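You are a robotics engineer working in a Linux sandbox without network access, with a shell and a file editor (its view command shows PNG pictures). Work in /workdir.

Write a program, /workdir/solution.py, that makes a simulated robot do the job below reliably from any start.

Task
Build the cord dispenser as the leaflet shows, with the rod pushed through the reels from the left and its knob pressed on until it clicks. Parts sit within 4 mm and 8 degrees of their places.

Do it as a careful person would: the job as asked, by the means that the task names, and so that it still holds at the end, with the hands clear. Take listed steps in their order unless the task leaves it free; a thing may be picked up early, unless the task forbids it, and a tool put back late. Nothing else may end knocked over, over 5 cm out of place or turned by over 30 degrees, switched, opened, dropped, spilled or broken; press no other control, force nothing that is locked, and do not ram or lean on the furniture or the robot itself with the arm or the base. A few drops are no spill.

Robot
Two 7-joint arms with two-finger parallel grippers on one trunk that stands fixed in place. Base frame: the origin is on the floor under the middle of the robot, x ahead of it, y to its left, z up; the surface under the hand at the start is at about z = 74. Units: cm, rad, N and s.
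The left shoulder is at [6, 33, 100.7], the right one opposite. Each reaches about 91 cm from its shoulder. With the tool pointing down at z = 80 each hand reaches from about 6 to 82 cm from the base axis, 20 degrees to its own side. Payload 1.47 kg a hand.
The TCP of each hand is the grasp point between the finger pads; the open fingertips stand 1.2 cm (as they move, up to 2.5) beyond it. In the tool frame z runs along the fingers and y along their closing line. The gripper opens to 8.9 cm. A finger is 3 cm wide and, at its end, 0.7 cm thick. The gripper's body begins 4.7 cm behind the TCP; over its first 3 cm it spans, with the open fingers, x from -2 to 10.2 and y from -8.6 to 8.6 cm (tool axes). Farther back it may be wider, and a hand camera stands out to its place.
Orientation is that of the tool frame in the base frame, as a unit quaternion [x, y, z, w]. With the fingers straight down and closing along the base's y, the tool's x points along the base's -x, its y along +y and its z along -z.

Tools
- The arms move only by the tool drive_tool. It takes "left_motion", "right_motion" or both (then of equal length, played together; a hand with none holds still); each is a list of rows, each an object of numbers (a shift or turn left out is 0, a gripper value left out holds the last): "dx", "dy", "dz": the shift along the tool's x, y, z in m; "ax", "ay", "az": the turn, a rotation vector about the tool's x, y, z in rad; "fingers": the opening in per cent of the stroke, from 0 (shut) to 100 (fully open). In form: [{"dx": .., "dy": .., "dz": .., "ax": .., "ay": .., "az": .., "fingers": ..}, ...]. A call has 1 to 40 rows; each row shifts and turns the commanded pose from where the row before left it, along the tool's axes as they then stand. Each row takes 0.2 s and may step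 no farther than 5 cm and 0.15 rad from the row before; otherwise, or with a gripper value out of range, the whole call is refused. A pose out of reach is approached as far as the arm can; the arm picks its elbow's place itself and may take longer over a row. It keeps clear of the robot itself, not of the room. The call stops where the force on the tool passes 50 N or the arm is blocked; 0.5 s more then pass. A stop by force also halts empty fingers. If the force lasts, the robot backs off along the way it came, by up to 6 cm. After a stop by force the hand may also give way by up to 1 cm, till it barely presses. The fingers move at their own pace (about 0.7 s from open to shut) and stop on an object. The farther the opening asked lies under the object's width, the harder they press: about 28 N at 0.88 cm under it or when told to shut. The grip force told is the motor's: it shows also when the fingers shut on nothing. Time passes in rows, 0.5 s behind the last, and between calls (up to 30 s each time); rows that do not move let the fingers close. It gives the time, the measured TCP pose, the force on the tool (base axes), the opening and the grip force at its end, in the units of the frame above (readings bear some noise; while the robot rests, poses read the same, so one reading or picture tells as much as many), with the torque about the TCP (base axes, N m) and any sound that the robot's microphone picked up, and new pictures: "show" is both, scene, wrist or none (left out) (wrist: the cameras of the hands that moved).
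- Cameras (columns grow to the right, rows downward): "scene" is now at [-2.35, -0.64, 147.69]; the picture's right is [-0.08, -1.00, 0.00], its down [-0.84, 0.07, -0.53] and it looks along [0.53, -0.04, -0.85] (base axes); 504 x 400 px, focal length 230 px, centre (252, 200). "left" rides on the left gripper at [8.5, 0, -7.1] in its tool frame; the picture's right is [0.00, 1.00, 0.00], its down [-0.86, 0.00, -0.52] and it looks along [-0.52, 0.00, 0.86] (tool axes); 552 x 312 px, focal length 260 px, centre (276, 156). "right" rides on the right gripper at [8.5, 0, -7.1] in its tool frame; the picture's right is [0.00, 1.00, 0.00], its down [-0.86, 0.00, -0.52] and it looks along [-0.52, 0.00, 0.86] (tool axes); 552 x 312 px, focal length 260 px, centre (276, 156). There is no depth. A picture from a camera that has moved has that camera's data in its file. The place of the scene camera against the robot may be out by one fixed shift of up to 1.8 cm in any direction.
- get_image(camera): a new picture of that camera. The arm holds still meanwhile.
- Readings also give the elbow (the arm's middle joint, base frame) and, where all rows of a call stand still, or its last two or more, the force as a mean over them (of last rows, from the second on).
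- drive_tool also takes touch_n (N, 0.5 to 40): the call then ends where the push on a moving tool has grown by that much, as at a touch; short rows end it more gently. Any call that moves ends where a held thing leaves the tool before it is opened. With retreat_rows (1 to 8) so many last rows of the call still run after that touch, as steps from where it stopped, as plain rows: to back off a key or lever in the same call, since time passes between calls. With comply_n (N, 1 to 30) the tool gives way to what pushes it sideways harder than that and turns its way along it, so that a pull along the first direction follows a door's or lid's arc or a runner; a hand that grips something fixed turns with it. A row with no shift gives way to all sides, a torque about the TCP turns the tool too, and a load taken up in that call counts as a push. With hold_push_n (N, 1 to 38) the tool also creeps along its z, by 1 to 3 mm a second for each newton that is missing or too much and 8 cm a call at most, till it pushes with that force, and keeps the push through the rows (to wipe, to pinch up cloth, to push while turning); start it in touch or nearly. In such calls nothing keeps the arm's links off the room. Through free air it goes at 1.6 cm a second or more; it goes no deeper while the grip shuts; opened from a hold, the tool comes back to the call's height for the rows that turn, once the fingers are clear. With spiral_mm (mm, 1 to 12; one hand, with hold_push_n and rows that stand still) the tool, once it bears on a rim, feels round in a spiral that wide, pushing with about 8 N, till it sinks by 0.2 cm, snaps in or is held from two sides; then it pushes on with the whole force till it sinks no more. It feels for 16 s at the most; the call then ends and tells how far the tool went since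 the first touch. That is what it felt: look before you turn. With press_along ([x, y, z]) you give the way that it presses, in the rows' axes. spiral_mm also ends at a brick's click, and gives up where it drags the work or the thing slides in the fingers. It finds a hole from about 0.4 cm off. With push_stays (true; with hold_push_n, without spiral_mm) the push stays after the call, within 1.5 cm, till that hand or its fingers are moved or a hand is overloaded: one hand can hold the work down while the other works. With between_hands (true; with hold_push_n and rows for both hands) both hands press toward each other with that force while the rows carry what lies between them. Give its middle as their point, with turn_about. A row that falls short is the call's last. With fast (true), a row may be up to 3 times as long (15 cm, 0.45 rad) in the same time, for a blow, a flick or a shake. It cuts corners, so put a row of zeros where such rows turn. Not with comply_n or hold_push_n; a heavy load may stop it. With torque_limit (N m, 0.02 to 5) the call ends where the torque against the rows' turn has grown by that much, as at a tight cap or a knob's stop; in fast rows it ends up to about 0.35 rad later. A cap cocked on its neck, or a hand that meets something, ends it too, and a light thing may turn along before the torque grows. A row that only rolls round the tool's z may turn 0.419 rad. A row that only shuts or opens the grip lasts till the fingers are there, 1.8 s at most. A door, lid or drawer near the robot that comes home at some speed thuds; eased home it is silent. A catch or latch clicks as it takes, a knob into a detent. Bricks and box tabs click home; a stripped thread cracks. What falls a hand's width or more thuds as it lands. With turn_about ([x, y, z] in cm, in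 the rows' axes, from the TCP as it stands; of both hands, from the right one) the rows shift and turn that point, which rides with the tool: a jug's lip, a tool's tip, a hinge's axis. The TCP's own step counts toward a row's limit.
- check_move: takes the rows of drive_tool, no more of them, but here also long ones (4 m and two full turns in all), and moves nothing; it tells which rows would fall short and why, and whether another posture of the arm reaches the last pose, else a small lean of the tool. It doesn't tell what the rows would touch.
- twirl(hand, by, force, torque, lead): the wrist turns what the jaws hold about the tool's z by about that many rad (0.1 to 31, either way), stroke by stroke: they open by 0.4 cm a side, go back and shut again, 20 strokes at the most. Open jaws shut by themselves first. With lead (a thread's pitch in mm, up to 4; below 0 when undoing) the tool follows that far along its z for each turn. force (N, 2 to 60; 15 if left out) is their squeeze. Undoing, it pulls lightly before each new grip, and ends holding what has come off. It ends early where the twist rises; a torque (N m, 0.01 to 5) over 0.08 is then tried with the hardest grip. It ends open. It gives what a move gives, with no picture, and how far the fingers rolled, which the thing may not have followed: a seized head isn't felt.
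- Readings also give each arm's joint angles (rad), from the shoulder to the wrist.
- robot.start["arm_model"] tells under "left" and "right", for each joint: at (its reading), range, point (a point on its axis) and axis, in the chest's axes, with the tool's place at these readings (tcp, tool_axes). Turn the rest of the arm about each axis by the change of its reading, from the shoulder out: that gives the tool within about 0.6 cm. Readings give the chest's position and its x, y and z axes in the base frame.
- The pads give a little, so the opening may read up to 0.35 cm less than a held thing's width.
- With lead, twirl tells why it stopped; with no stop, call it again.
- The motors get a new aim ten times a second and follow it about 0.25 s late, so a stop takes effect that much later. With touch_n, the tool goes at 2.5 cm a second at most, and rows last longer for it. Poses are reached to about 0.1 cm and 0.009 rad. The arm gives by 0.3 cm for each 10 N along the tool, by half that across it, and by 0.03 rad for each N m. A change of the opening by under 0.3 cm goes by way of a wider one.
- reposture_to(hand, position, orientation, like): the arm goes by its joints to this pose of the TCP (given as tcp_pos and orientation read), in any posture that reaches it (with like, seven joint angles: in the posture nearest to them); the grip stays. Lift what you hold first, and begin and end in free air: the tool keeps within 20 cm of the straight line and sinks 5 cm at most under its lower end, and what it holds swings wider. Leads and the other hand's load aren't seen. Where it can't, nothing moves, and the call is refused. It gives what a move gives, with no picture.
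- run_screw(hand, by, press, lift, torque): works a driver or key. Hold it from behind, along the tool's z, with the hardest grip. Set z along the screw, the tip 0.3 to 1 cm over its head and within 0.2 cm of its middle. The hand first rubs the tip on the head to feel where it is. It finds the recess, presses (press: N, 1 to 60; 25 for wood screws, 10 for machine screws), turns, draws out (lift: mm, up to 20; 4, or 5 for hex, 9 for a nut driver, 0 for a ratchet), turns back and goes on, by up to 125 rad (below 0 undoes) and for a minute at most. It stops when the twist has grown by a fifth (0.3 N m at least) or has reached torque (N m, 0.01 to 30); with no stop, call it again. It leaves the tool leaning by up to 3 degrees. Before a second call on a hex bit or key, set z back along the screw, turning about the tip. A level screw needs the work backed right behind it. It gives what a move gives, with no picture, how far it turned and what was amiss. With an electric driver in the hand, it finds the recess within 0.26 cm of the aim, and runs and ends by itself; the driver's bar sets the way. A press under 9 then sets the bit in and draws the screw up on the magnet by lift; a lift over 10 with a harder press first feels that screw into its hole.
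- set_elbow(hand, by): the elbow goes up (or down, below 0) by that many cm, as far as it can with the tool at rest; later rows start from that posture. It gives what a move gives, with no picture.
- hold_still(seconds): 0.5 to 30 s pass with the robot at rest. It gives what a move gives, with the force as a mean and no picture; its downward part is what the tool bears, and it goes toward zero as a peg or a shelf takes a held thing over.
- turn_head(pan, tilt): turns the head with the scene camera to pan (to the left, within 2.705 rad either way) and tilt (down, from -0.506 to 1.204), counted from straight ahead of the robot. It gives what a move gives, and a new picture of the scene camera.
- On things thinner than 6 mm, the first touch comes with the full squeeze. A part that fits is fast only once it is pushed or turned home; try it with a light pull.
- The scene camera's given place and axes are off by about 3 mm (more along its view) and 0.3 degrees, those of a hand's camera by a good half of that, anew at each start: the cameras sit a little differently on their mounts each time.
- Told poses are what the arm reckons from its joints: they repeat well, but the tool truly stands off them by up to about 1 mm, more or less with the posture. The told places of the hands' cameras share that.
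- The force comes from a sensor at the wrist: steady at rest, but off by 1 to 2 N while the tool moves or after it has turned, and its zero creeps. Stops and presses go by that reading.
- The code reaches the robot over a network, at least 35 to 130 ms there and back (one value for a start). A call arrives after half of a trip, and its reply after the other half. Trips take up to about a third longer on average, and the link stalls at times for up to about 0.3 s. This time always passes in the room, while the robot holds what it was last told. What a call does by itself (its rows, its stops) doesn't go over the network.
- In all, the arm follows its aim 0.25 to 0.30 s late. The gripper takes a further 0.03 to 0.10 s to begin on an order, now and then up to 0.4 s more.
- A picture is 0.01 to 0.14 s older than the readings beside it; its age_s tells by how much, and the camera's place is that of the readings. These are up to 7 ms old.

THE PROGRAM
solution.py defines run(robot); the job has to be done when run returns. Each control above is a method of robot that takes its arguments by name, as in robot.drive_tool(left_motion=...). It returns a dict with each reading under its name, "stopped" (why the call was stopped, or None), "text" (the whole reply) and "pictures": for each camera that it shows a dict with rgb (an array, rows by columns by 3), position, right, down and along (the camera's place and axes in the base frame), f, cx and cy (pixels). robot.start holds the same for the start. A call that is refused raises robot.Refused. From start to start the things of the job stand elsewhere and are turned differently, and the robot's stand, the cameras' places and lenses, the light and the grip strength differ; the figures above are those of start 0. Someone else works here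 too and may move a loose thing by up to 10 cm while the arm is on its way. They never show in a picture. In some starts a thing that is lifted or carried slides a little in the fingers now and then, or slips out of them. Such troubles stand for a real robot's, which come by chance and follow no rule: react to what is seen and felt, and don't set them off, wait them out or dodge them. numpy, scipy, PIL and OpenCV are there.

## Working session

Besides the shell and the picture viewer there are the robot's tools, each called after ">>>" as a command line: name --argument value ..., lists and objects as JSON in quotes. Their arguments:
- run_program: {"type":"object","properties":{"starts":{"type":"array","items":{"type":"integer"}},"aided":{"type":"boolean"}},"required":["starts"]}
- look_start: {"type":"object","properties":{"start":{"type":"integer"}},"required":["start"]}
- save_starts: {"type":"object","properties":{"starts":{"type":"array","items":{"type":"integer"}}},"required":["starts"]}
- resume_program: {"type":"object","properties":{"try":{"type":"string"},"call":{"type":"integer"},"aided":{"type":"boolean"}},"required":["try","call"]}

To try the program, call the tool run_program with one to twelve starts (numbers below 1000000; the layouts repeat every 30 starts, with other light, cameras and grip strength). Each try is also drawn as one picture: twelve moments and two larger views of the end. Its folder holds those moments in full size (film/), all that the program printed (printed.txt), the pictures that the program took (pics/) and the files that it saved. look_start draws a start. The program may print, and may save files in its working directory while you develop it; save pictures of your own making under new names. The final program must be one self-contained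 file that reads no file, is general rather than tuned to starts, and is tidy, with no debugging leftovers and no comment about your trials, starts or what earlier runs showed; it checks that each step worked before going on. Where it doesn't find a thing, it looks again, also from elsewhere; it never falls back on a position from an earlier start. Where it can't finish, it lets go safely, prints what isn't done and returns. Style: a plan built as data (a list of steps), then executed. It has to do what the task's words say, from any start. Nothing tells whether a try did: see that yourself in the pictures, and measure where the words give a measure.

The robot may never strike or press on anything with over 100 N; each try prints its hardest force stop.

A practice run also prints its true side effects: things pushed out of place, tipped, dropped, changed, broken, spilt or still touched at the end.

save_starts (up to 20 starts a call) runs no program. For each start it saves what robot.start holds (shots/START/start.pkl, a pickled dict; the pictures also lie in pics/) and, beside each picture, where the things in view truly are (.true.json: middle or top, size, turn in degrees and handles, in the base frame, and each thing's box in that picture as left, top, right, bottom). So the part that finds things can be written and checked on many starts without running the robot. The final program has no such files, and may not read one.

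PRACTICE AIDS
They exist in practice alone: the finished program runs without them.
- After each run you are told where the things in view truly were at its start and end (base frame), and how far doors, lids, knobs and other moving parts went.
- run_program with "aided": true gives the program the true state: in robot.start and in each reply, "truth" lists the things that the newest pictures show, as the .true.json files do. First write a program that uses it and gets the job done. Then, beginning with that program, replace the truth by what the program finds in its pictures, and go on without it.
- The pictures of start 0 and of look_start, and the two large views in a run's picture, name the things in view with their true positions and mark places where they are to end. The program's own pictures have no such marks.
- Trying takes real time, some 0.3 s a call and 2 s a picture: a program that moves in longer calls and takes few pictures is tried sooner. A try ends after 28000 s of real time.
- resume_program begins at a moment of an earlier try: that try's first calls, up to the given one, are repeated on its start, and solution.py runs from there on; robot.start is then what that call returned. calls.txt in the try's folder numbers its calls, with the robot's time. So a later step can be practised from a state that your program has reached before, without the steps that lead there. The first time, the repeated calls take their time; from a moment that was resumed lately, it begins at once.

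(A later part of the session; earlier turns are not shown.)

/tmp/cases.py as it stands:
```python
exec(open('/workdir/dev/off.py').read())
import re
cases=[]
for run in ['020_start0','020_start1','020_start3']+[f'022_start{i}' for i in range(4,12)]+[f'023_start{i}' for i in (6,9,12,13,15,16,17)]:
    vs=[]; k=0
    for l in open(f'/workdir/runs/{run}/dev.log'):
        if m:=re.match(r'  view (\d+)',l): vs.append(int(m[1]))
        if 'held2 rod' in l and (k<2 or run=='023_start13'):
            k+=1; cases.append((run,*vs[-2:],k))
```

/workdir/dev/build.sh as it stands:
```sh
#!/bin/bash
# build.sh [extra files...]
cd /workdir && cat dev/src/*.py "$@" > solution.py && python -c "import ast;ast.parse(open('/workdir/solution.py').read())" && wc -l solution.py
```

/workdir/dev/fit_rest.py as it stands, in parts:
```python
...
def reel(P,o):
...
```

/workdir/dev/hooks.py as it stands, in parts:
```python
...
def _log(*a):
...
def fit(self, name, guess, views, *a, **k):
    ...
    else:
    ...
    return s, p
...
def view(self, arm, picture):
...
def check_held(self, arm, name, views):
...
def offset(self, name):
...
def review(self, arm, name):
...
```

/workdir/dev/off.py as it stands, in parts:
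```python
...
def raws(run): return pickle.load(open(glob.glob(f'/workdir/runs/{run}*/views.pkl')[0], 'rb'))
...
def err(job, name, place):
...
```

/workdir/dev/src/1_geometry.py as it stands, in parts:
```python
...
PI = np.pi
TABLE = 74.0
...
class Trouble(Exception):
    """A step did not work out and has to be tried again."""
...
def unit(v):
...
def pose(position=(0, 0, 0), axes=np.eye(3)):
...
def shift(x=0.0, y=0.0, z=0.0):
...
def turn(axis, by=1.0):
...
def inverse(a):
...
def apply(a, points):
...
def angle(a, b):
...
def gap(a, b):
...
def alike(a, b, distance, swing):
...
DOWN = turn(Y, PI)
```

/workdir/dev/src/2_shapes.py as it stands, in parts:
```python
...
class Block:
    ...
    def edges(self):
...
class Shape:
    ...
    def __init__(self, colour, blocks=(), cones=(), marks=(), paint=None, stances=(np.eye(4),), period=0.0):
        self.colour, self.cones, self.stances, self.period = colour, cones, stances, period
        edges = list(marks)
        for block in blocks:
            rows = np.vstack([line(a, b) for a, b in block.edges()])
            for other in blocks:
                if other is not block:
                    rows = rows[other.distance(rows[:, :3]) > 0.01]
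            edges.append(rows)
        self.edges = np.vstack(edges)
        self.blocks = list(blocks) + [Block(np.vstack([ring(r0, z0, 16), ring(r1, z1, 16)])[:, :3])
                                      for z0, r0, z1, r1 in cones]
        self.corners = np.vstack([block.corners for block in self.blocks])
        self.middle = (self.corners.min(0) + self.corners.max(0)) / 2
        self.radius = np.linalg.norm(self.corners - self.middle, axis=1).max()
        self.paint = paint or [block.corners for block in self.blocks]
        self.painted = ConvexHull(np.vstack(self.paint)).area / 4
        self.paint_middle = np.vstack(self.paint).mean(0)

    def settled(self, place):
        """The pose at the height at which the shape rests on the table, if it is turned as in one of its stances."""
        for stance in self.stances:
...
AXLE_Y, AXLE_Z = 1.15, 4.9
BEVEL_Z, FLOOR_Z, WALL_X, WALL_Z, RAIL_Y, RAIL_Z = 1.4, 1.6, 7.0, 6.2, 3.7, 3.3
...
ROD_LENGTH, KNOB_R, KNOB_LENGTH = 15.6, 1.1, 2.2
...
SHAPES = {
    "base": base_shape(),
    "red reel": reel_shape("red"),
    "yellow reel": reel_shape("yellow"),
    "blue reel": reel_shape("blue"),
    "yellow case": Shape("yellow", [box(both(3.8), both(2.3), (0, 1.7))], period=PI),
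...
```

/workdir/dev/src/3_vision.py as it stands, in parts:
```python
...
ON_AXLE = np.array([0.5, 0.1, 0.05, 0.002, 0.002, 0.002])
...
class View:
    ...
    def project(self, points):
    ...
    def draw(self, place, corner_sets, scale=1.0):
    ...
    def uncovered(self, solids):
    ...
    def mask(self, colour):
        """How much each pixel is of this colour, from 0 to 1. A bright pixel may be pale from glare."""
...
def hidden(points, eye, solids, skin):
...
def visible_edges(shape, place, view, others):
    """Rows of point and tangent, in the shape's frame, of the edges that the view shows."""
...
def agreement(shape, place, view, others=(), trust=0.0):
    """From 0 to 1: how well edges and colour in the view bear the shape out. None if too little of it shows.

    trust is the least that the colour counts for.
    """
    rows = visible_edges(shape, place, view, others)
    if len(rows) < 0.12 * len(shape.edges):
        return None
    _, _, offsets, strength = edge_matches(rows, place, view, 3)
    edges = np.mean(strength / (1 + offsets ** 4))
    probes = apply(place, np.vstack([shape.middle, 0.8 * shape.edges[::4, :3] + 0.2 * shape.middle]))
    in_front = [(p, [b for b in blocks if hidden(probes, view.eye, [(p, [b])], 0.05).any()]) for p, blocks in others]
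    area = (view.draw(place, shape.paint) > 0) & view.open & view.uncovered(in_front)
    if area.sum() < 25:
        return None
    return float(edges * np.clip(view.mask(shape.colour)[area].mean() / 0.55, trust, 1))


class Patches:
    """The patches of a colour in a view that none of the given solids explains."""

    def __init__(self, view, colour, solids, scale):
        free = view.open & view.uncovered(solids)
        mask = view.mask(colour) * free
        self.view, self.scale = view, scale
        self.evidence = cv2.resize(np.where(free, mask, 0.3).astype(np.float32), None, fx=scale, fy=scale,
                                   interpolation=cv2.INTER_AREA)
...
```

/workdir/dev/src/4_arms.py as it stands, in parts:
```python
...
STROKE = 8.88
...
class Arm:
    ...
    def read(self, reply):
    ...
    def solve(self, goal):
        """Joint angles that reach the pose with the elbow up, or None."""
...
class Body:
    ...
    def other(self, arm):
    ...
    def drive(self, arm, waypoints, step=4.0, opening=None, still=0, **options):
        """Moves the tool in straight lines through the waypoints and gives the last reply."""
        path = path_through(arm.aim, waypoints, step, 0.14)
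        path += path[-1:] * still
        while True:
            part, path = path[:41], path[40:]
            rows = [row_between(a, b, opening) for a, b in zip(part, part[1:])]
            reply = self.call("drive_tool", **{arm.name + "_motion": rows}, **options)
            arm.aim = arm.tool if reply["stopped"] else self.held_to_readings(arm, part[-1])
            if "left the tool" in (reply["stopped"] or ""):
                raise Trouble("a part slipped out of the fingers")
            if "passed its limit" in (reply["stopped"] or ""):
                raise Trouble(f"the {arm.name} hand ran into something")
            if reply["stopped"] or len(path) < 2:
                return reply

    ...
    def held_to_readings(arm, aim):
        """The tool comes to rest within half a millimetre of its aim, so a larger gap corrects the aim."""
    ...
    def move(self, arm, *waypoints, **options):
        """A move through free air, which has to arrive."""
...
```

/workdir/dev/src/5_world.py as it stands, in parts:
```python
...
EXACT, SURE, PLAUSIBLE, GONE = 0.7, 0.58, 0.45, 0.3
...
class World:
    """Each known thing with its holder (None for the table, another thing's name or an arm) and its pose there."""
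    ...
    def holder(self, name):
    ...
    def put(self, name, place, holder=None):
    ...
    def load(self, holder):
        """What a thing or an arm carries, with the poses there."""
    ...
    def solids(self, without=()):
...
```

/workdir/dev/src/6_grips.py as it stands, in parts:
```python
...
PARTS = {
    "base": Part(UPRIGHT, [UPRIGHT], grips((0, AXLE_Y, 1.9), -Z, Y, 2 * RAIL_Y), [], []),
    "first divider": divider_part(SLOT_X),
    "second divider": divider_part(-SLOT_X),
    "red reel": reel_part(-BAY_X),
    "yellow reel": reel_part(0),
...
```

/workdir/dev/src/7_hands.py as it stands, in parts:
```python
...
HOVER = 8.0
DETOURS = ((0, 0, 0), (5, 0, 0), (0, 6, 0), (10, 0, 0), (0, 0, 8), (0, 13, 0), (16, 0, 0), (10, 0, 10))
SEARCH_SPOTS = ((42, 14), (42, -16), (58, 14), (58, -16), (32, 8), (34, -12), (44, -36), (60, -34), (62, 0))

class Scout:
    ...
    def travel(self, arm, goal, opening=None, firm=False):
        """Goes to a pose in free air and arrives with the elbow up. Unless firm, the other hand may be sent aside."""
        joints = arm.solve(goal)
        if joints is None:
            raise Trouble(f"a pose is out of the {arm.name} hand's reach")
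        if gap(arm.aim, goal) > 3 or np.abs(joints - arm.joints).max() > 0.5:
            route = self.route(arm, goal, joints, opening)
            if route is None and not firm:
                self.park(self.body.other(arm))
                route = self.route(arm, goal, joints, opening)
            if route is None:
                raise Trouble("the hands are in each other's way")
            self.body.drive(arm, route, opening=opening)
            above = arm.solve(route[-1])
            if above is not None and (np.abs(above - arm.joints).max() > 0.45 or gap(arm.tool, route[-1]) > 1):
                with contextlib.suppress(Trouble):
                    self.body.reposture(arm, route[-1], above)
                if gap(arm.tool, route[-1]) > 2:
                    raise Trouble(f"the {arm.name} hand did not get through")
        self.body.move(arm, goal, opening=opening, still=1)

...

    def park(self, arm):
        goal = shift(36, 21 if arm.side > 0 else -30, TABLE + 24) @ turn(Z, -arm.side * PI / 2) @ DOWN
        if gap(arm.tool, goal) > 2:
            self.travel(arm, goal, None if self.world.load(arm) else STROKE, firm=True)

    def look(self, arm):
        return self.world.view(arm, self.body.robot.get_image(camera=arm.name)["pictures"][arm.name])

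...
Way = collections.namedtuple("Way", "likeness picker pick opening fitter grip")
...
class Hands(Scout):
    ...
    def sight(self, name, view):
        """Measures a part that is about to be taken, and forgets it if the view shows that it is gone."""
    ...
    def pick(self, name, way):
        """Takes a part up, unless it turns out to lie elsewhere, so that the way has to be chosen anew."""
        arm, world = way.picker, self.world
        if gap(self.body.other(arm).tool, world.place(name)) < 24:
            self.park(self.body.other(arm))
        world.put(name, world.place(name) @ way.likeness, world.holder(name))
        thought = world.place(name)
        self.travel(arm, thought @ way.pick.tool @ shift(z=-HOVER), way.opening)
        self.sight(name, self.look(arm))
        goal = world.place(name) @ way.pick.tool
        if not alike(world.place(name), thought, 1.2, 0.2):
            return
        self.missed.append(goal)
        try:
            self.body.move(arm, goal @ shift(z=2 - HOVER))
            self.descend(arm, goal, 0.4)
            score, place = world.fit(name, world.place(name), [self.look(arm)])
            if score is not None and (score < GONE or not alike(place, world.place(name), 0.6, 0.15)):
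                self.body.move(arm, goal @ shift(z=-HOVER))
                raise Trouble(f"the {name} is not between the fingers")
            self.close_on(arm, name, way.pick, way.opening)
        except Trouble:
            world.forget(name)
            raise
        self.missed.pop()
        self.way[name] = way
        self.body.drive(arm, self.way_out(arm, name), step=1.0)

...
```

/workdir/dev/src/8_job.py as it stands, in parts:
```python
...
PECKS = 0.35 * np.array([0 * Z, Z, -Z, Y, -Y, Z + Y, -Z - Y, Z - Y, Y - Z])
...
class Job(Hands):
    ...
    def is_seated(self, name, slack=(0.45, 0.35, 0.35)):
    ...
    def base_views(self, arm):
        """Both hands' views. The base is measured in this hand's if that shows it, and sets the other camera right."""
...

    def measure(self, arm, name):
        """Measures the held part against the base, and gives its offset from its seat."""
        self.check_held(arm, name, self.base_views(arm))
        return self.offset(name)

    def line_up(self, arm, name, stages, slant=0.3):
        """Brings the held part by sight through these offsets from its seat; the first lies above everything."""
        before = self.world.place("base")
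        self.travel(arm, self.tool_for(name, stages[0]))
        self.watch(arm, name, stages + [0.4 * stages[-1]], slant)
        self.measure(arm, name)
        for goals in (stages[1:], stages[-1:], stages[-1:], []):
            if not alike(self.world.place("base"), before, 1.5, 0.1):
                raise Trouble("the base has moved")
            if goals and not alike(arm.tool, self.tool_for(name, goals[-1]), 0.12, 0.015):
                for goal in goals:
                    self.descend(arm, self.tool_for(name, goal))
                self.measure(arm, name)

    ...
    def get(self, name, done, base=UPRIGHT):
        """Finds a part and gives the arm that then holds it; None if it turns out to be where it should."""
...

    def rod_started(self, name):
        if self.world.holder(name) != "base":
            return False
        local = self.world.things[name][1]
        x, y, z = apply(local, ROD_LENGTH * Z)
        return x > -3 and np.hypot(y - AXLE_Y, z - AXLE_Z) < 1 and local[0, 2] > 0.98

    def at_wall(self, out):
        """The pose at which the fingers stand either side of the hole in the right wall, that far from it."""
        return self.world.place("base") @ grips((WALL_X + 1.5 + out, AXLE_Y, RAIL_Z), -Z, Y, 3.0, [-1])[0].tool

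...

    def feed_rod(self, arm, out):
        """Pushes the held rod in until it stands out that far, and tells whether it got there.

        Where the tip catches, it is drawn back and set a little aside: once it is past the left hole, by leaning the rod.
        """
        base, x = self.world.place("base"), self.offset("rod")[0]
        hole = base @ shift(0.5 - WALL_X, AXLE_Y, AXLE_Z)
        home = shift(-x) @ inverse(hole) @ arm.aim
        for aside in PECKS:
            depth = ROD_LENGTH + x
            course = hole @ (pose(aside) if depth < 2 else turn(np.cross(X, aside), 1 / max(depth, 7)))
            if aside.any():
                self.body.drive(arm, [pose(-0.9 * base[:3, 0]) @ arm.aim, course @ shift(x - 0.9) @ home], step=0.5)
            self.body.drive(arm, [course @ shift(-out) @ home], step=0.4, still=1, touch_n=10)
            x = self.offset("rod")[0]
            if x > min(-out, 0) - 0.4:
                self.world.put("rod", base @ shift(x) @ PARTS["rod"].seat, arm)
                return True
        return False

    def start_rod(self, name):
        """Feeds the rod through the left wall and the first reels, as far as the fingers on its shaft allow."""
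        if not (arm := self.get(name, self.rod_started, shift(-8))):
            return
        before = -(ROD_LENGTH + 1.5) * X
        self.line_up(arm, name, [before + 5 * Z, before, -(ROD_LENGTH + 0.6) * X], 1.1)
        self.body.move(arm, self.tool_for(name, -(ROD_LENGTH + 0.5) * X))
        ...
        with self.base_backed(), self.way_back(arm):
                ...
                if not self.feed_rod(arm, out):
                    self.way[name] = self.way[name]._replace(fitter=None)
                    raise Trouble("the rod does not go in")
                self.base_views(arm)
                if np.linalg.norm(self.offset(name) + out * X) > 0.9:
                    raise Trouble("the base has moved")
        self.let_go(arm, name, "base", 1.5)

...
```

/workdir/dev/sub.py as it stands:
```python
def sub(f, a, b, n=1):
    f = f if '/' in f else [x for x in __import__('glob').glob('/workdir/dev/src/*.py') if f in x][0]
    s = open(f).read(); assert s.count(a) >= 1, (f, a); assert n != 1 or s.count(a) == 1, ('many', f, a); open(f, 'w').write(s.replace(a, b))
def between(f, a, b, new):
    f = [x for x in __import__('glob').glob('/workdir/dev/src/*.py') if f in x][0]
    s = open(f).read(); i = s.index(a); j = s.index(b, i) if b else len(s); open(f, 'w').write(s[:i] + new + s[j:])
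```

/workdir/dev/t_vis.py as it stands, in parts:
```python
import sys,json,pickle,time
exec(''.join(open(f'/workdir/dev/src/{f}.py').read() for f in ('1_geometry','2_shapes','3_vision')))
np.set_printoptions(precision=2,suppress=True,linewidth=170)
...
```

```bash
cd /workdir; cat > /tmp/e.py <<'E'
exec(open('dev/sub.py').read())
sub('3_vision','''    area = (view.draw(place, shape.paint) > 0) & view.open & view.uncovered(in_front)
    if area.sum() < 25:
''','''    painted = (view.draw(place, shape.paint) > 0) & view.open
    area = painted & view.uncovered(in_front)
    if area.sum() < max(25, 0.2 * painted.sum()):
''')
sub('3_vision','class Patches:','''def gleam_swing(view, place, axis):
    """The turn of the rod, about its head and this axis, at which the gleam on its shaft runs straight along it."""
    along, across = np.meshgrid(np.arange(0.5, 14.5, 0.2), np.arange(-0.65, 0.66, 0.1), indexing="ij")
    images, head, found = (view.smooth.mean(2), np.float32(view.open)), place[:3, 3], [(0.4, 0.0)]
    for swing in np.arange(-0.6, 0.6, 0.005):
        shaft = apply(turn(axis, swing), place[:3, 2])
        points = head + np.outer(along, shaft) + np.outer(across, unit(np.cross(shaft, view.eye - head)))
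        pixels = view.project(points).reshape(*along.shape, 2).astype(np.float32)
        grey, seen = (cv2.remap(image, pixels, None, cv2.INTER_LINEAR) for image in images)
        slopes = np.tanh(np.diff(grey) * 18 / view.level) * seen.min(1, keepdims=True)
        found.append(((slopes.mean(0) ** 2).sum() - 0.3 * abs(swing), swing))
    return max(found)[1]


class Patches:''')
sub('4_arms','''            arm.aim = arm.tool if reply["stopped"] else self.held_to_readings(arm, part[-1])
''','''            arm.aim = self.held_to_readings(arm, part[-1])
            for hand in self.arms if reply["stopped"] else ():
                hand.aim = hand.tool
''')
sub('7_hands','SEARCH_SPOTS =','PARKING = {"left": ((36, 21), (54, 20), (24, 21)), "right": ((36, -30), (34, -56))}\nSEARCH_SPOTS =')
between('7_hands','    def park','    def look(','''    def park(self, arm, clear_of=None):
        """Takes a hand up to its own side, away from a pose if one is given."""
        spots = PARKING[arm.name]
        spot = spots[0] if clear_of is None else max(spots, key=lambda s: min(np.linalg.norm(clear_of[:2, 3] - s), 24))
        goal = shift(*spot, TABLE + 24) @ turn(Z, -arm.side * PI / 2) @ DOWN
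        if gap(arm.tool, goal) > 2:
            self.travel(arm, goal, None if self.world.load(arm) else STROKE, firm=True)

''')
sub('7_hands','''                self.park(self.body.other(arm))
                route =''','''                self.park(self.body.other(arm), goal)
                route =''')
sub('7_hands','''< 30:
            self.park(self.body.other(arm))''','''< 30:
            self.park(self.body.other(arm), place)''')
between('7_hands','        if gap(self.body.other(arm).tool, world.place(name)) < 24:','        try:\n            self.body.move(arm, goal @ shift(z=2 - HOVER))','''        world.put(name, world.place(name) @ way.likeness, world.holder(name))
        thought = world.place(name)
        self.missed.append(thought @ way.pick.tool)
        if gap(self.body.other(arm).tool, thought) < 24:
            self.park(self.body.other(arm), thought)
        self.travel(arm, thought @ way.pick.tool @ shift(z=-HOVER), way.opening)
        self.sight(name, self.look(arm))
        goal = world.place(name) @ way.pick.tool
        if not alike(world.place(name), thought, 1.2, 0.2):
            return
''')
between('8_job','    def measure(','    def line_up','''    def measure(self, arm, name):
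        """Measures the held part against the base."""
        world, views = self.world, self.base_views(arm)
        self.check_held(arm, name, views)
        if name == "rod":
            place, axis = world.place(name), arm.tool[:3, 1]
            swing = gleam_swing(views[1], place, axis)
            swing *= swing ** 2 / (swing ** 2 + GLEAM_NOISE ** 2)
            world.put(name, pose(place[:3, 3]) @ turn(axis, swing) @ pose(axes=place[:3, :3]), arm)
            if angle(world.things[name][1], inverse(self.grip[name].tool)) > 0.13:
                self.way[name] = self.way[name]._replace(fitter=None)
                raise Trouble("the rod has turned in the fingers")

''')
sub('8_job','PECKS =','GLEAM_NOISE = 0.015\nPECKS =')
between('8_job','    def rod_started','    def at_wall','''    def rod_started(self, name):
        """Whether the rod runs through the left hole and the first reel."""
        if self.world.holder(name) != "base":
            return False
        local = self.world.things[name][1]
        x, y, z = apply(local, (-WALL_X - local[0, 3]) * Z)
        return local[0, 2] > 0.98 and local[0, 3] + ROD_LENGTH > -3 and np.hypot(y - AXLE_Y, z - AXLE_Z) < 0.9

''')
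between('8_job','    def feed_rod','    def start_rod','''    def feed_rod(self, arm, out):
        """Pushes the held rod in until it stands out that far, and tells whether it got there.

        Where the tip catches, it is drawn back and set a little aside: past the left hole, by leaning the rod.
        The base goes along with the hand that backs it, which gives way a little.
        """
        world, backer, hole = self.world, self.body.other(arm), shift(0.5 - WALL_X, AXLE_Y, AXLE_Z)
        base, backed_at, x = world.place("base"), backer.tool[:3, 3], self.offset("rod")[0]
        axle, home = base[:3, 0], shift(-x) @ inverse(base @ hole) @ arm.aim
        for aside in PECKS:
            depth = ROD_LENGTH + x
            course = world.place("base") @ hole @ (pose(aside) if depth < 2 else turn(np.cross(X, aside), 1 / max(depth, 7)))
            if aside.any():
                self.body.drive(arm, [pose(-axle) @ arm.aim, course @ shift(x - 1) @ home], step=0.5)
            self.body.drive(arm, [course @ shift(-out) @ home], step=0.4, still=1, touch_n=7)
            world.put("base", base @ shift((backer.tool[:3, 3] - backed_at) @ axle))
            x = self.offset("rod")[0]
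            if x > min(-out, 0) - 0.8:
                world.put("rod", world.place("base") @ shift(x) @ PARTS["rod"].seat, arm)
                return True
        return False

''')
sub('8_job','''                    self.way[name] = self.way[name]._replace(fitter=None)
                    raise Trouble("the rod does not go in")
                self.base_views(arm)
                if np.linalg.norm(self.offset(name) + out * X) > 0.9:
''','''                    raise Trouble("the rod does not go in")
                before = self.world.place("base")
                self.base_views(arm)
                if not alike(self.world.place("base"), before, 1, 0.1):
''')
sub('8_job','''        before = -(ROD_LENGTH + 1.5) * X
        self.line_up(arm, name, [before + 5 * Z, before, -(ROD_LENGTH + 0.6) * X], 1.1)''','''        outside = -(ROD_LENGTH + 1.5) * X
        self.line_up(arm, name, [outside + 5 * Z, outside, -(ROD_LENGTH + 0.6) * X], 1.1)''')
sub('8_job','x, y, z = apply(local, (-WALL_X','_, y, z = apply(local, (-WALL_X')
E
python /tmp/e.py; cat >> dev/hooks.py <<'E'
_gleam = gleam_swing
def gleam_swing(*a):
    s = _gleam(*a); _log(f"    gleam {np.degrees(s):.1f}", [t.get('tilt') for t in _S['truth'] if t['name'] == 'reel rod']); return s
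E
dev/build.sh dev/hooks.py; export OMP_NUM_THREADS=1 OPENBLAS_NUM_THREADS=1; cat > /tmp/t10.py <<'E'
exec(open('/tmp/cases.py').read())
for run,a,b,k in cases[-17:-6]:
    _,v2,_=load(run,b); job,v1,arm=load(run,a); w=job.world; job.truth=raws(run)[b-1]['truth']; job.way['rod']=Way(*[None]*6)
    if not (run=='023_start13' and k>2): w.things['rod']=(arm,inverse(job.grip['rod'].tool))
    job.look=lambda ar: v1 if ar.name==arm.name else v2
    try: job.measure(arm,'rod'); print(run,k,err(job,'rod',w.place('rod')),np.degrees(np.arcsin(w.place('rod')[2,2])).round(1))
    except Trouble as e: print(run,k,e)
for run,a in (('023_start12',70),):
    _,v2,_=load(run,a+1); job,v1,arm=load(run,a); job.look=lambda ar: v1 if ar.name==arm.name else v2
    job.review(arm,'rod'); print(job.offset('rod'), job.world.fit('rod',job.world.place('rod'),[v1,v2],ON_AXLE)[0])
for a in job.body.arms: print([a.solve(shift(*s,TABLE+24)@turn(Z,-a.side*PI/2)@DOWN) for s in PARKING[a.name]])
E
python /tmp/t10.py
```

```text
2145 solution.py
023_start13 1 [ 0.03 -0.05  0.03] 3.1
023_start13 2 [ 0.03 -0.04  0.06] 3.1
023_start13 3 [-0.   -0.02 -0.04] 6.2
023_start13 4 [ 0.05 -0.01  0.04] 6.0
023_start13 5 the rod has turned in the fingers
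023_start13 6 the rod has turned in the fingers
023_start13 7 the rod has turned in the fingers
023_start13 8 the rod has turned in the fingers
023_start13 9 the rod has turned in the fingers
023_start13 10 [-0.04  0.03  0.12] 0.5
023_start13 11 [-0.05 -0.09  0.1 ] 0.5Traceback (most recent call last):
  File "/tmp/t10.py", line 10, in <module>
    job.review(arm,'rod'); print(job.offset('rod'), job.world.fit('rod',job.world.place('rod'),[v1,v2],ON_AXLE)[0])
    ~~~~~~~~~~^^^^^^^^^^^
  File "<string>", line 1736, in review
Trouble: the rod is not seen in the base
```

```bash
cd /workdir; export OMP_NUM_THREADS=1 OPENBLAS_NUM_THREADS=1; cat > /tmp/t10.py <<'E'
exec(open('/workdir/dev/off.py').read())
for run,a in (('023_start12',70),):
    _,v2,_=load(run,a+1); job,v1,arm=load(run,a); job.look=lambda ar: v1 if ar.name==arm.name else v2
    vs=job.base_views(arm); w=job.world; p=w.place('base')@PARTS['rod'].seat; sh=SHAPES['rod']; others=w.solids(['rod'])
    for v in vs:
        rows=visible_edges(sh,p,v,others); print(len(rows),len(sh.edges),agreement(sh,p,v,others))
        probes = apply(p, np.vstack([sh.middle, 0.8 * sh.edges[::4, :3] + 0.2 * sh.middle]))
        in_front = [(q, [b for b in blocks if hidden(probes, v.eye, [(q, [b])], 0.05).any()]) for q, blocks in others]
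        painted=(v.draw(p, sh.paint) > 0) & v.open; area=painted&v.uncovered(in_front); print(painted.sum(),area.sum(),v.mask('brown')[area].mean(), np.median(v.hsv[area],axis=0), v.level)
for a in job.body.arms: print([a.solve(shift(*s,TABLE+24)@turn(Z,-a.side*PI/2)@DOWN) for s in PARKING[a.name]])
E
python /tmp/t10.py
```

```text
51 68 None
1509 117 1.0 [24.84  0.54 53.9 ] 104.1211929321289
27 68 None
593 43 0.048371598 [24.99  0.07 65.38] 108.70721435546875
[array([ 0.38, -0.51,  0.  ,  2.48, -0.  ,  1.17,  1.95]), array([ 0.26,  0.08,  0.  ,  1.9 , -0.  ,  1.15,  1.83]), array([ 0.59, -0.96,  0.  ,  2.73, -0.  ,  1.37,  2.16])]
[array([ 0.1 , -0.6 , -0.  ,  2.54, -0.  ,  1.2 ,  1.67]), array([-0.69, -0.37, -0.  ,  2.37, -0.  ,  1.14,  0.88])]
```

```bash
cd /workdir; export OMP_NUM_THREADS=1 OPENBLAS_NUM_THREADS=1; cat > /tmp/e.py <<'E'
exec(open('dev/sub.py').read())
sub('2_shapes','''        self.paint_middle = np.vstack(self.paint).mean(0)
''','''        self.paint_middle = np.vstack(self.paint).mean(0)
        rim = self.edges[self.edges[:, 2] < np.vstack(self.paint)[:, 2].max() + 0.2][::4, :3]
        self.paint_probes = np.vstack([self.paint_middle, 0.8 * rim + 0.2 * self.paint_middle])
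''')
sub('3_vision','probes = apply(place, np.vstack([shape.middle, 0.8 * shape.edges[::4, :3] + 0.2 * shape.middle]))','probes = apply(place, shape.paint_probes)')
E
python /tmp/e.py; cat > /tmp/t10.py <<'E'
exec(open('/workdir/dev/off.py').read())
import re
for run in sys.argv[1:]:
    L=open(f'/workdir/runs/{run}/dev.log').read().split('\n'); out=[]
    for i,l in enumerate(L):
        if m:=re.match('> review (.*)',l):
            name=m[1]; a=int(L[i+1].split()[1])
            _,v2,_=load(run,a+1); job,v1,arm=load(run,a); job.look=lambda ar: v1 if ar.name==arm.name else v2
            sc=[]; f=World.fit
            def fit(self,n,*a,**k):
                r=f(self,n,*a,**k)
                if n==name: sc.append(r[0] or 0)
                return r
            World.fit=fit
            try: job.review(arm,name); out.append(f"{name[:4]} {max(sc):.2f}"+('' if job.is_seated(name) else f' x{job.offset(name)[0]:.1f}'))
            except Trouble as e: out.append(f"{name[:4]} {max(sc or [0]):.2f} GONE")
            World.fit=f
    print(run,*out,sep=' | ')
E
python /tmp/t10.py 023_start{6,9,12,13,15} & python /tmp/t10.py 023_start{16,17} 022_start{4,5,7,8}; wait
```

```text
023_start6 | firs 0.80 | seco 0.83 | red  0.65 | yell 0.64 | blue 0.70 | rod 0.64 x-8.3 | rod 0.65 | rod 0.62 | knob 0.55 | comb 0.82
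023_start9 | firs 0.80 | seco 0.83 | red  0.69 | yell 0.69 | blue 0.75 | rod 0.81 x-8.4 | rod 0.77 | rod 0.74 | knob 0.63 | comb 0.73
023_start12 | firs 0.66 | seco 0.78 | red  0.66 | yell 0.67 | blue 0.71 | rod 0.81 x-8.5 | rod 0.68 | rod 0.68 | knob 0.49 | comb 0.83
023_start13 | firs 0.70 | seco 0.89 | red  0.68 | yell 0.68 | blue 0.72 | rod 0.33 GONE | rod 0.32 GONE | rod 0.87 x-8.4 | rod 0.93 | rod 0.91 | knob 0.70 | comb 0.69
023_start15 | firs 0.61 | seco 0.87 | red  0.69 | yell 0.67 | blue 0.72 | rod 0.73 x-8.3 | rod 0.64
023_start16 | firs 0.84 | seco 0.84 | red  0.69 | yell 0.68 | blue 0.69 | rod 0.89 x-8.3 | rod 0.83 | rod 0.83 | knob 0.68 | comb 0.83
023_start17 | firs 0.78 | seco 0.89 | red  0.69 | yell 0.70 | blue 0.71 | rod 0.77 x-8.3 | rod 0.84 | rod 0.83 | knob 0.70 | comb 0.81
022_start4 | firs 0.74 | seco 0.67 | red  0.69 | yell 0.67 | blue 0.69 | rod 0.78 x-8.3 | rod 0.73 | rod 0.75 | knob 0.47 | comb 0.66
022_start5 | firs 0.88 | seco 0.86 | red  0.71 | yell 0.70 | blue 0.75 | rod 0.83 x-8.3 | rod 0.76 | rod 0.81 | rod 0.85 | knob 0.67 | comb 0.84
022_start7 | firs 0.68 | seco 0.87 | red  0.72 | yell 0.67 | blue 0.70 | rod 0.77 x-8.3 | rod 0.65 | rod 0.73 | rod 0.74 | knob 0.69 | comb 0.73
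022_start8 | firs 0.70 | seco 0.90 | red  0.67 | yell 0.68 | blue 0.73 | rod 0.86 x-8.2 | rod 0.78 | rod 0.80 | knob 0.51 | comb 0.83
```

```bash
cd /workdir; dev/build.sh dev/hooks.py
```

```text
2147 solution.py
```

>>> run_program --starts '[13,14,18,19,20,21]' --aided true

```text
start 13: the program ran to its end; ended at 520 s after 294 calls; force stops 0; side effects: none; picture: runs/024_start13/film.png
truly, at the start (base frame, cm): dispenser base middle [59.9, -2.9, 77.1], turned -79.0 degrees; divider middle [40.5, 27.8, 76.6], turned -85.0 degrees; divider middle [41.1, 20.8, 76.6], turned -85.0 degrees; red cord reel middle [51.0, -33.6, 75.5], turned -66.0 degrees; yellow cord reel middle [60.0, -18.0, 75.5], turned -136.0 degrees; blue cord reel middle [39.6, -11.9, 75.5], turned -54.0 degrees; reel rod middle [46.7, 25.9, 76.7], turned 5.0 degrees; cord comb middle [49.1, 7.6, 75.5], turned 83.0 degrees; rod knob middle [68.5, -26.0, 75.1], turned -87.0 degrees; parts rest middle [43.0, 24.5, 75.4], turned -85.0 degrees; yellow sample case middle [50.0, -42.5, 74.8], turned -6.0 degrees
truly, at the end (base frame, cm): dispenser base middle [60.1, -3.0, 77.1], turned -102.0 degrees; divider middle [61.7, -1.2, 77.4], turned -102.0 degrees; divider middle [60.7, -5.4, 77.4], turned -102.0 degrees; red cord reel middle [62.0, 0.7, 78.7], turned 168.0 degrees; yellow cord reel middle [61.2, -3.5, 78.7], turned 168.0 degrees; blue cord reel middle [60.3, -7.6, 78.7], turned -12.0 degrees; reel rod middle [61.3, -3.0, 78.9], turned -12.0 degrees; cord comb middle [56.0, -2.1, 77.1], turned 78.0 degrees; rod knob middle [59.6, -11.3, 78.9], turned 169.0 degrees; parts rest middle [43.0, 24.5, 75.4], turned -85.0 degrees; yellow sample case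 middle [50.0, -42.5, 74.8], turned -6.0 degrees; brown mailer left inner wall middle [48.7, -53.6, 74.1], turned to 0.0 degrees (shut 90.0, open 0.0); brown mailer left wall top middle [48.7, -57.0, 74.1], turned to 0.0 degrees (shut 90.0, open 0.0); brown mailer left front ear middle [40.3, -61.6, 74.1], turned to -0.0 degrees (shut 90.0, open 0.0); brown mailer left outer wall middle [48.7, -60.5, 74.1], turned to -0.0 degrees (shut 90.0, open 0.0); brown mailer left back ear middle [57.1, -61.6, 74.1], turned to 0.0 degrees (shut 90.0, open 0.0)
truly, parts that move: brown mailer left inner wall turns from 90 (shut) to 0 (open) degrees: 0 at the start, 0 to 0 on the way, 0 at the end; brown mailer left front ear turns from 90 (shut) to 0 (open) degrees: -0 at the start, -0 to -0 on the way, -0 at the end; brown mailer left outer wall turns from 90 (shut) to 0 (open) degrees: -0 at the start, -0 to -0 on the way, -0 at the end; brown mailer left back ear turns from 90 (shut) to 0 (open) degrees: 0 at the start, 0 to 0 on the way, 0 at the end; brown mailer left lid wing turns from 90 (shut) to 0 (open) degrees: 0 at the start, 0 to 0 on the way, 0 at the end; brown mailer left wall top turns from 90 (shut) to 0 (open) degrees: 0 at the start, 0 to 0 on the way, 0 at the end
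calls 294 views 89 real 657 cpu 45

start 14: the program ran to its end; ended at 509 s after 293 calls; force stops 0; side effects: none; picture: runs/024_start14/film.png
truly, at the start (base frame, cm): dispenser base middle [40.7, 3.7, 77.1], turned -88.0 degrees; divider middle [47.7, 30.3, 76.6], turned -92.0 degrees; divider middle [47.5, 23.3, 76.6], turned -92.0 degrees; red cord reel middle [26.5, -27.7, 75.5], turned -24.0 degrees; yellow cord reel middle [41.0, -19.2, 75.5], turned 154.0 degrees; blue cord reel middle [29.2, -17.5, 75.5], turned -64.0 degrees; reel rod middle [53.6, 27.7, 76.7], turned -2.0 degrees; cord comb middle [28.4, 9.1, 75.5], turned -60.0 degrees; rod knob middle [39.2, -27.8, 75.1], turned 68.0 degrees; yellow sample case middle [40.0, -42.5, 74.8], turned -6.0 degrees; parts rest middle [49.8, 26.7, 75.4], turned -92.0 degrees; leaflet middle [71.0, -3.3, 87.3], turned -82.0 degrees; green sample case middle [52.0, -49.5, 74.8], turned 5.0 degrees; brown mailer left inner wall middle [38.7, -53.6, 74.1], turned to 0.0 degrees (shut 90.0, open 0.0); brown mailer left wall top middle [38.7, -57.0, 74.1], turned to 0.0 degrees (shut 90.0, open 0.0)
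truly, at the end (base frame, cm): dispenser base middle [40.7, 3.6, 77.1], turned -88.0 degrees; divider middle [41.9, 5.7, 77.4], turned -88.0 degrees; divider middle [42.0, 1.5, 77.4], turned -88.0 degrees; red cord reel middle [41.7, 7.7, 78.7], turned -178.0 degrees; yellow cord reel middle [41.9, 3.4, 78.7], turned -178.0 degrees; blue cord reel middle [42.1, -0.8, 78.7], turned 2.0 degrees; reel rod middle [41.9, 4.0, 78.9], turned 2.0 degrees; cord comb middle [36.5, 3.4, 77.1], turned 92.0 degrees; rod knob middle [42.2, -4.5, 78.9], turned 2.0 degrees; yellow sample case middle [40.0, -42.5, 74.8], turned -6.0 degrees; parts rest middle [49.8, 26.7, 75.4], turned -92.0 degrees; brown mailer left inner wall middle [38.7, -53.6, 74.1], turned to 0.0 degrees (shut 90.0, open 0.0); green sample case middle [52.0, -49.5, 74.8], turned 5.0 degrees; brown mailer left wall top middle [38.7, -57.0, 74.1], turned to 0.0 degrees (shut 90.0, open 0.0); brown mailer left outer wall middle [38.7, -60.5, 74.1], turned to -0.0 degrees (shut 90.0, open 0.0); brown mailer left front ear middle [30.3, -61.6, 74.1], turned to -0.0 degrees (shut 90.0, open 0.0)
truly, parts that move: brown mailer left inner wall turns from 90 (shut) to 0 (open) degrees: 0 at the start, 0 to 0 on the way, 0 at the end; brown mailer left wall top turns from 90 (shut) to 0 (open) degrees: 0 at the start, 0 to 0 on the way, 0 at the end; brown mailer left outer wall turns from 90 (shut) to 0 (open) degrees: -0 at the start, -0 to -0 on the way, -0 at the end; brown mailer left front ear turns from 90 (shut) to 0 (open) degrees: -0 at the start, -0 to -0 on the way, -0 at the end; brown mailer left back ear turns from 90 (shut) to 0 (open) degrees: 0 at the start, 0 to 0 on the way, 0 at the end; brown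 mailer front wall turns from 90 (shut) to 0 (open) degrees: 0 at the start, 0 to 0 on the way, 0 at the end
Trouble on the way to 'red reel in the left bay': the left hand did not get through (stopped in row 2 (left hand): the arm was blocked (forearm on something outside); the commanded pose is now the measured one).
calls 293 views 91 real 632 cpu 43

start 18: the program ran to its end; ended at 485 s after 286 calls; force stops 0; side effects: none; picture: runs/024_start18/film.png
truly, at the start (base frame, cm): dispenser base middle [52.5, 6.1, 77.1], turned -103.0 degrees; divider middle [34.2, 31.6, 76.6], turned -69.0 degrees; divider middle [36.7, 25.0, 76.6], turned -69.0 degrees; red cord reel middle [35.1, -18.8, 75.5], turned -2.0 degrees; yellow cord reel middle [52.6, -15.1, 75.5], turned 127.0 degrees; blue cord reel middle [35.6, -5.9, 75.5], turned 10.0 degrees; reel rod middle [40.7, 31.5, 76.7], turned 21.0 degrees; cord comb middle [35.3, 5.8, 75.5], turned 35.0 degrees; rod knob middle [42.1, -15.4, 75.1], turned 61.0 degrees; parts rest middle [37.6, 29.1, 75.4], turned -69.0 degrees; yellow sample case middle [45.0, -37.5, 74.8], turned -6.0 degrees; leaflet middle [77.6, 4.7, 87.3], turned -98.0 degrees
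truly, at the end (base frame, cm): dispenser base middle [52.5, 6.0, 77.1], turned -104.0 degrees; divider middle [54.1, 7.8, 77.4], turned -104.0 degrees; divider middle [53.1, 3.6, 77.4], turned -104.0 degrees; red cord reel middle [54.5, 9.6, 78.7], turned 166.0 degrees; yellow cord reel middle [53.5, 5.5, 78.7], turned 166.0 degrees; blue cord reel middle [52.5, 1.4, 78.7], turned -14.0 degrees; reel rod middle [53.7, 6.0, 78.9], turned -14.0 degrees; cord comb middle [48.4, 7.0, 77.1], turned 76.0 degrees; rod knob middle [51.7, -2.2, 78.9], turned -14.0 degrees; parts rest middle [37.6, 29.1, 75.4], turned -69.0 degrees; yellow sample case middle [45.0, -37.5, 74.8], turned -6.0 degrees; brown mailer left inner wall middle [43.7, -48.6, 74.1], turned to 0.0 degrees (shut 90.0, open 0.0); brown mailer left wall top middle [43.7, -52.0, 74.1], turned to 0.0 degrees (shut 90.0, open 0.0); green sample case middle [57.0, -44.5, 74.8], turned 5.0 degrees; brown mailer left outer wall middle [43.7, -55.5, 74.1], turned to -0.0 degrees (shut 90.0, open 0.0); brown mailer left front ear middle [35.3, -56.6, 74.1], turned to -0.0 degrees (shut 90.0, open 0.0)
truly, parts that move: brown mailer left inner wall turns from 90 (shut) to 0 (open) degrees: 0 at the start, 0 to 0 on the way, 0 at the end; brown mailer left wall top turns from 90 (shut) to 0 (open) degrees: 0 at the start, 0 to 0 on the way, 0 at the end; brown mailer left outer wall turns from 90 (shut) to 0 (open) degrees: -0 at the start, -0 to -0 on the way, -0 at the end; brown mailer left back ear turns from 90 (shut) to 0 (open) degrees: 0 at the start, 0 to 0 on the way, 0 at the end; brown mailer left lid wing turns from 90 (shut) to 0 (open) degrees: 0 at the start, 0 to 0 on the way, 0 at the end; brown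 mailer left front ear turns from 90 (shut) to 0 (open) degrees: -0 at the start, -0 to -0 on the way, -0 at the end
calls 286 views 89 real 601 cpu 41

start 19: the program ran to its end; ended at 558 s after 328 calls; force stops 0; side effects: none; picture: runs/024_start19/film.png
truly, at the start (base frame, cm): dispenser base middle [44.6, -8.1, 77.1], turned -166.0 degrees; divider middle [47.4, 24.6, 76.6], turned -121.0 degrees; divider middle [43.7, 18.7, 76.6], turned -121.0 degrees; red cord reel middle [33.8, -33.6, 75.5], turned -65.0 degrees; yellow cord reel middle [45.6, -26.0, 75.5], turned 49.0 degrees; blue cord reel middle [25.9, -10.1, 75.5], turned 82.0 degrees; reel rod middle [51.3, 19.5, 76.7], turned -31.0 degrees; cord comb middle [33.4, 4.9, 75.5], turned -16.0 degrees; rod knob middle [54.0, -24.5, 75.1], turned -128.0 degrees; yellow sample case middle [40.0, -42.5, 74.8], turned -6.0 degrees; green sample case middle [52.0, -49.5, 74.8], turned 5.0 degrees; leaflet middle [69.8, -11.0, 87.3], turned -92.0 degrees; parts rest middle [47.5, 20.5, 75.4], turned -121.0 degrees; brown mailer left inner wall middle [38.7, -53.6, 74.1], turned to 0.0 degrees (shut 90.0, open 0.0); brown mailer left wall top middle [38.7, -57.0, 74.1], turned to 0.0 degrees (shut 90.0, open 0.0); brown mailer left back ear middle [47.1, -61.6, 74.1], turned to 0.0 degrees (shut 90.0, open 0.0)
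truly, at the end (base frame, cm): dispenser base middle [44.7, -10.6, 77.1], turned -90.0 degrees; divider middle [45.8, -8.5, 77.4], turned -90.0 degrees; divider middle [45.8, -12.8, 77.4], turned -90.0 degrees; red cord reel middle [45.8, -6.6, 78.7], turned 0.0 degrees; yellow cord reel middle [45.8, -10.8, 78.7], turned 180.0 degrees; blue cord reel middle [45.8, -15.0, 78.7], turned 0.0 degrees; reel rod middle [45.8, -10.3, 78.9], turned 0.0 degrees; cord comb middle [40.5, -10.6, 77.1], turned 90.0 degrees; rod knob middle [45.8, -18.8, 78.9], turned 0.0 degrees; parts rest middle [47.4, 20.5, 75.4], turned -122.0 degrees; yellow sample case middle [40.0, -42.5, 74.8], turned -6.0 degrees; brown mailer left inner wall middle [38.7, -53.6, 74.1], turned to 0.0 degrees (shut 90.0, open 0.0); green sample case middle [52.0, -49.5, 74.8], turned 5.0 degrees; brown mailer left wall top middle [38.7, -57.0, 74.1], turned to 0.0 degrees (shut 90.0, open 0.0); brown mailer left outer wall middle [38.7, -60.5, 74.1], turned to -0.0 degrees (shut 90.0, open 0.0); brown mailer left front ear middle [30.2, -61.6, 74.1], turned to -0.0 degrees (shut 90.0, open 0.0)
truly, parts that move: brown mailer left inner wall turns from 90 (shut) to 0 (open) degrees: 0 at the start, 0 to 0 on the way, 0 at the end; brown mailer left wall top turns from 90 (shut) to 0 (open) degrees: 0 at the start, 0 to 0 on the way, 0 at the end; brown mailer left back ear turns from 90 (shut) to 0 (open) degrees: 0 at the start, 0 to 0 on the way, 0 at the end; brown mailer tuck flap turns from 90 (shut) to 0 (open) degrees: -0 at the start, -0 to -0 on the way, -0 at the end; brown mailer left outer wall turns from 90 (shut) to 0 (open) degrees: -0 at the start, -0 to -0 on the way, -0 at the end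; brown mailer left front ear turns from 90 (shut) to 0 (open) degrees: -0 at the start, -0 to -0 on the way, -0 at the end; brown mailer left lid wing turns from 90 (shut) to 0 (open) degrees: 0 at the start, 0 to 0 on the way, 0 at the end; brown mailer front wall turns from 90 (shut) to 0 (open) degrees: 0 at the start, 0 to 0 on the way, 0 at the end
Trouble on the way to 'base standing with its pins toward the robot': a part slipped out of the fingers.
calls 328 views 99 real 680 cpu 51

start 20: the program ran to its end; ended at 501 s after 308 calls; force stops 0; side effects: none; picture: runs/024_start20/film.png
truly, at the start (base frame, cm): dispenser base middle [52.7, 6.5, 77.1], turned 82.0 degrees; divider middle [39.6, 39.0, 76.6], turned -87.0 degrees; divider middle [40.0, 32.0, 76.6], turned -87.0 degrees; red cord reel middle [35.7, -17.9, 75.5], turned 104.0 degrees; yellow cord reel middle [57.0, -9.4, 75.5], turned -90.0 degrees; blue cord reel middle [34.7, -8.0, 75.5], turned 177.0 degrees; reel rod middle [45.7, 36.9, 76.7], turned 3.0 degrees; cord comb middle [38.7, 17.5, 75.5], turned -72.0 degrees; rod knob middle [46.2, -13.0, 75.1], turned 122.0 degrees; parts rest middle [42.0, 35.6, 75.4], turned -87.0 degrees; yellow sample case middle [45.0, -32.5, 74.8], turned -6.0 degrees; leaflet middle [74.3, -2.2, 87.3], turned -87.0 degrees; green sample case middle [57.0, -39.5, 74.8], turned 5.0 degrees; brown mailer left inner wall middle [43.7, -43.6, 74.1], turned to 0.0 degrees (shut 90.0, open 0.0); brown mailer left wall top middle [43.7, -47.0, 74.1], turned to 0.0 degrees (shut 90.0, open 0.0)
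truly, at the end (base frame, cm): dispenser base middle [52.7, 6.2, 77.1], turned -91.0 degrees; divider middle [53.9, 8.3, 77.4], turned -91.0 degrees; divider middle [53.9, 4.0, 77.4], turned -91.0 degrees; red cord reel middle [53.9, 10.2, 78.7], turned -1.0 degrees; yellow cord reel middle [53.9, 5.9, 78.7], turned -1.0 degrees; blue cord reel middle [53.8, 1.7, 78.7], turned 179.0 degrees; reel rod middle [53.9, 6.5, 78.9], turned -1.0 degrees; cord comb middle [48.5, 6.2, 77.1], turned -90.0 degrees; rod knob middle [53.8, -2.0, 78.9], turned -1.0 degrees; yellow sample case middle [45.0, -32.5, 74.8], turned -6.0 degrees; parts rest middle [41.9, 35.6, 75.4], turned -87.0 degrees; brown mailer left inner wall middle [43.7, -43.6, 74.1], turned to 0.0 degrees (shut 90.0, open 0.0); brown mailer left front ear middle [35.2, -51.6, 74.1], turned to -0.0 degrees (shut 90.0, open 0.0); brown mailer left outer wall middle [43.7, -50.5, 74.1], turned to -0.0 degrees (shut 90.0, open 0.0); green sample case middle [57.0, -39.5, 74.8], turned 5.0 degrees; brown mailer front wall middle [35.1, -63.5, 74.1], turned to 0.0 degrees (shut 90.0, open 0.0)
truly, parts that move: brown mailer left inner wall turns from 90 (shut) to 0 (open) degrees: 0 at the start, 0 to 0 on the way, 0 at the end; brown mailer left wall top turns from 90 (shut) to 0 (open) degrees: 0 at the start, 0 to 0 on the way, 0 at the end; brown mailer left outer wall turns from 90 (shut) to 0 (open) degrees: -0 at the start, -0 to -0 on the way, -0 at the end; brown mailer left back ear turns from 90 (shut) to 0 (open) degrees: 0 at the start, 0 to 0 on the way, 0 at the end; brown mailer left lid wing turns from 90 (shut) to 0 (open) degrees: 0 at the start, 0 to 0 on the way, 0 at the end; brown mailer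 left front ear turns from 90 (shut) to 0 (open) degrees: -0 at the start, -0 to -0 on the way, -0 at the end; brown mailer front wall turns from 90 (shut) to 0 (open) degrees: 0 at the start, 0 to 0 on the way, 0 at the end
calls 308 views 95 real 605 cpu 40

start 21: the program ran to its end; ended at 497 s after 292 calls; force stops 0; side effects: none; picture: runs/024_start21/film.png
truly, at the start (base frame, cm): dispenser base middle [58.5, 3.2, 77.1], turned -102.0 degrees; divider middle [54.7, 29.4, 76.6], turned -106.0 degrees; divider middle [52.7, 22.6, 76.6], turned -106.0 degrees; red cord reel middle [55.1, -34.6, 75.5], turned -106.0 degrees; yellow cord reel middle [71.6, -13.8, 75.5], turned 114.0 degrees; blue cord reel middle [62.1, -13.6, 75.5], turned -57.0 degrees; reel rod middle [59.7, 25.4, 76.7], turned -16.0 degrees; cord comb middle [53.2, -17.8, 75.5], turned 78.0 degrees; rod knob middle [54.7, -28.0, 75.1], turned 88.0 degrees; parts rest middle [55.8, 25.4, 75.4], turned -106.0 degrees
truly, at the end (base frame, cm): dispenser base middle [58.6, 3.0, 77.1], turned -103.0 degrees; divider middle [60.2, 4.8, 77.4], turned -103.0 degrees; divider middle [59.2, 0.6, 77.4], turned -103.0 degrees; red cord reel middle [60.6, 6.6, 78.7], turned -13.0 degrees; yellow cord reel middle [59.7, 2.5, 78.7], turned -13.0 degrees; blue cord reel middle [58.8, -1.6, 78.7], turned 167.0 degrees; reel rod middle [59.8, 3.0, 78.9], turned -13.0 degrees; cord comb middle [54.5, 3.9, 77.1], turned 77.0 degrees; parts rest middle [55.8, 25.4, 75.4], turned -106.0 degrees; yellow sample case middle [60.0, -42.5, 74.8], turned -6.0 degrees; brown mailer left inner wall middle [58.7, -53.6, 74.1], turned to 0.0 degrees (shut 90.0, open 0.0);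 brown mailer left front ear middle [50.3, -61.6, 74.1], turned to -0.0 degrees (shut 90.0, open 0.0); brown mailer left outer wall middle [58.7, -60.5, 74.1], turned to -0.0 degrees (shut 90.0, open 0.0)
truly, parts that move: brown mailer left inner wall turns from 90 (shut) to 0 (open) degrees: 0 at the start, 0 to 0 on the way, 0 at the end; brown mailer left wall top turns from 90 (shut) to 0 (open) degrees: 0 at the start, 0 to 0 on the way, 0 at the end; brown mailer left outer wall turns from 90 (shut) to 0 (open) degrees: -0 at the start, -0 to -0 on the way, -0 at the end; brown mailer left front ear turns from 90 (shut) to 0 (open) degrees: -0 at the start, -0 to -0 on the way, -0 at the end; brown mailer left back ear turns from 90 (shut) to 0 (open) degrees: 0 at the start, 0 to 0 on the way, 0 at the end
calls 292 views 90 real 625 cpu 59
```

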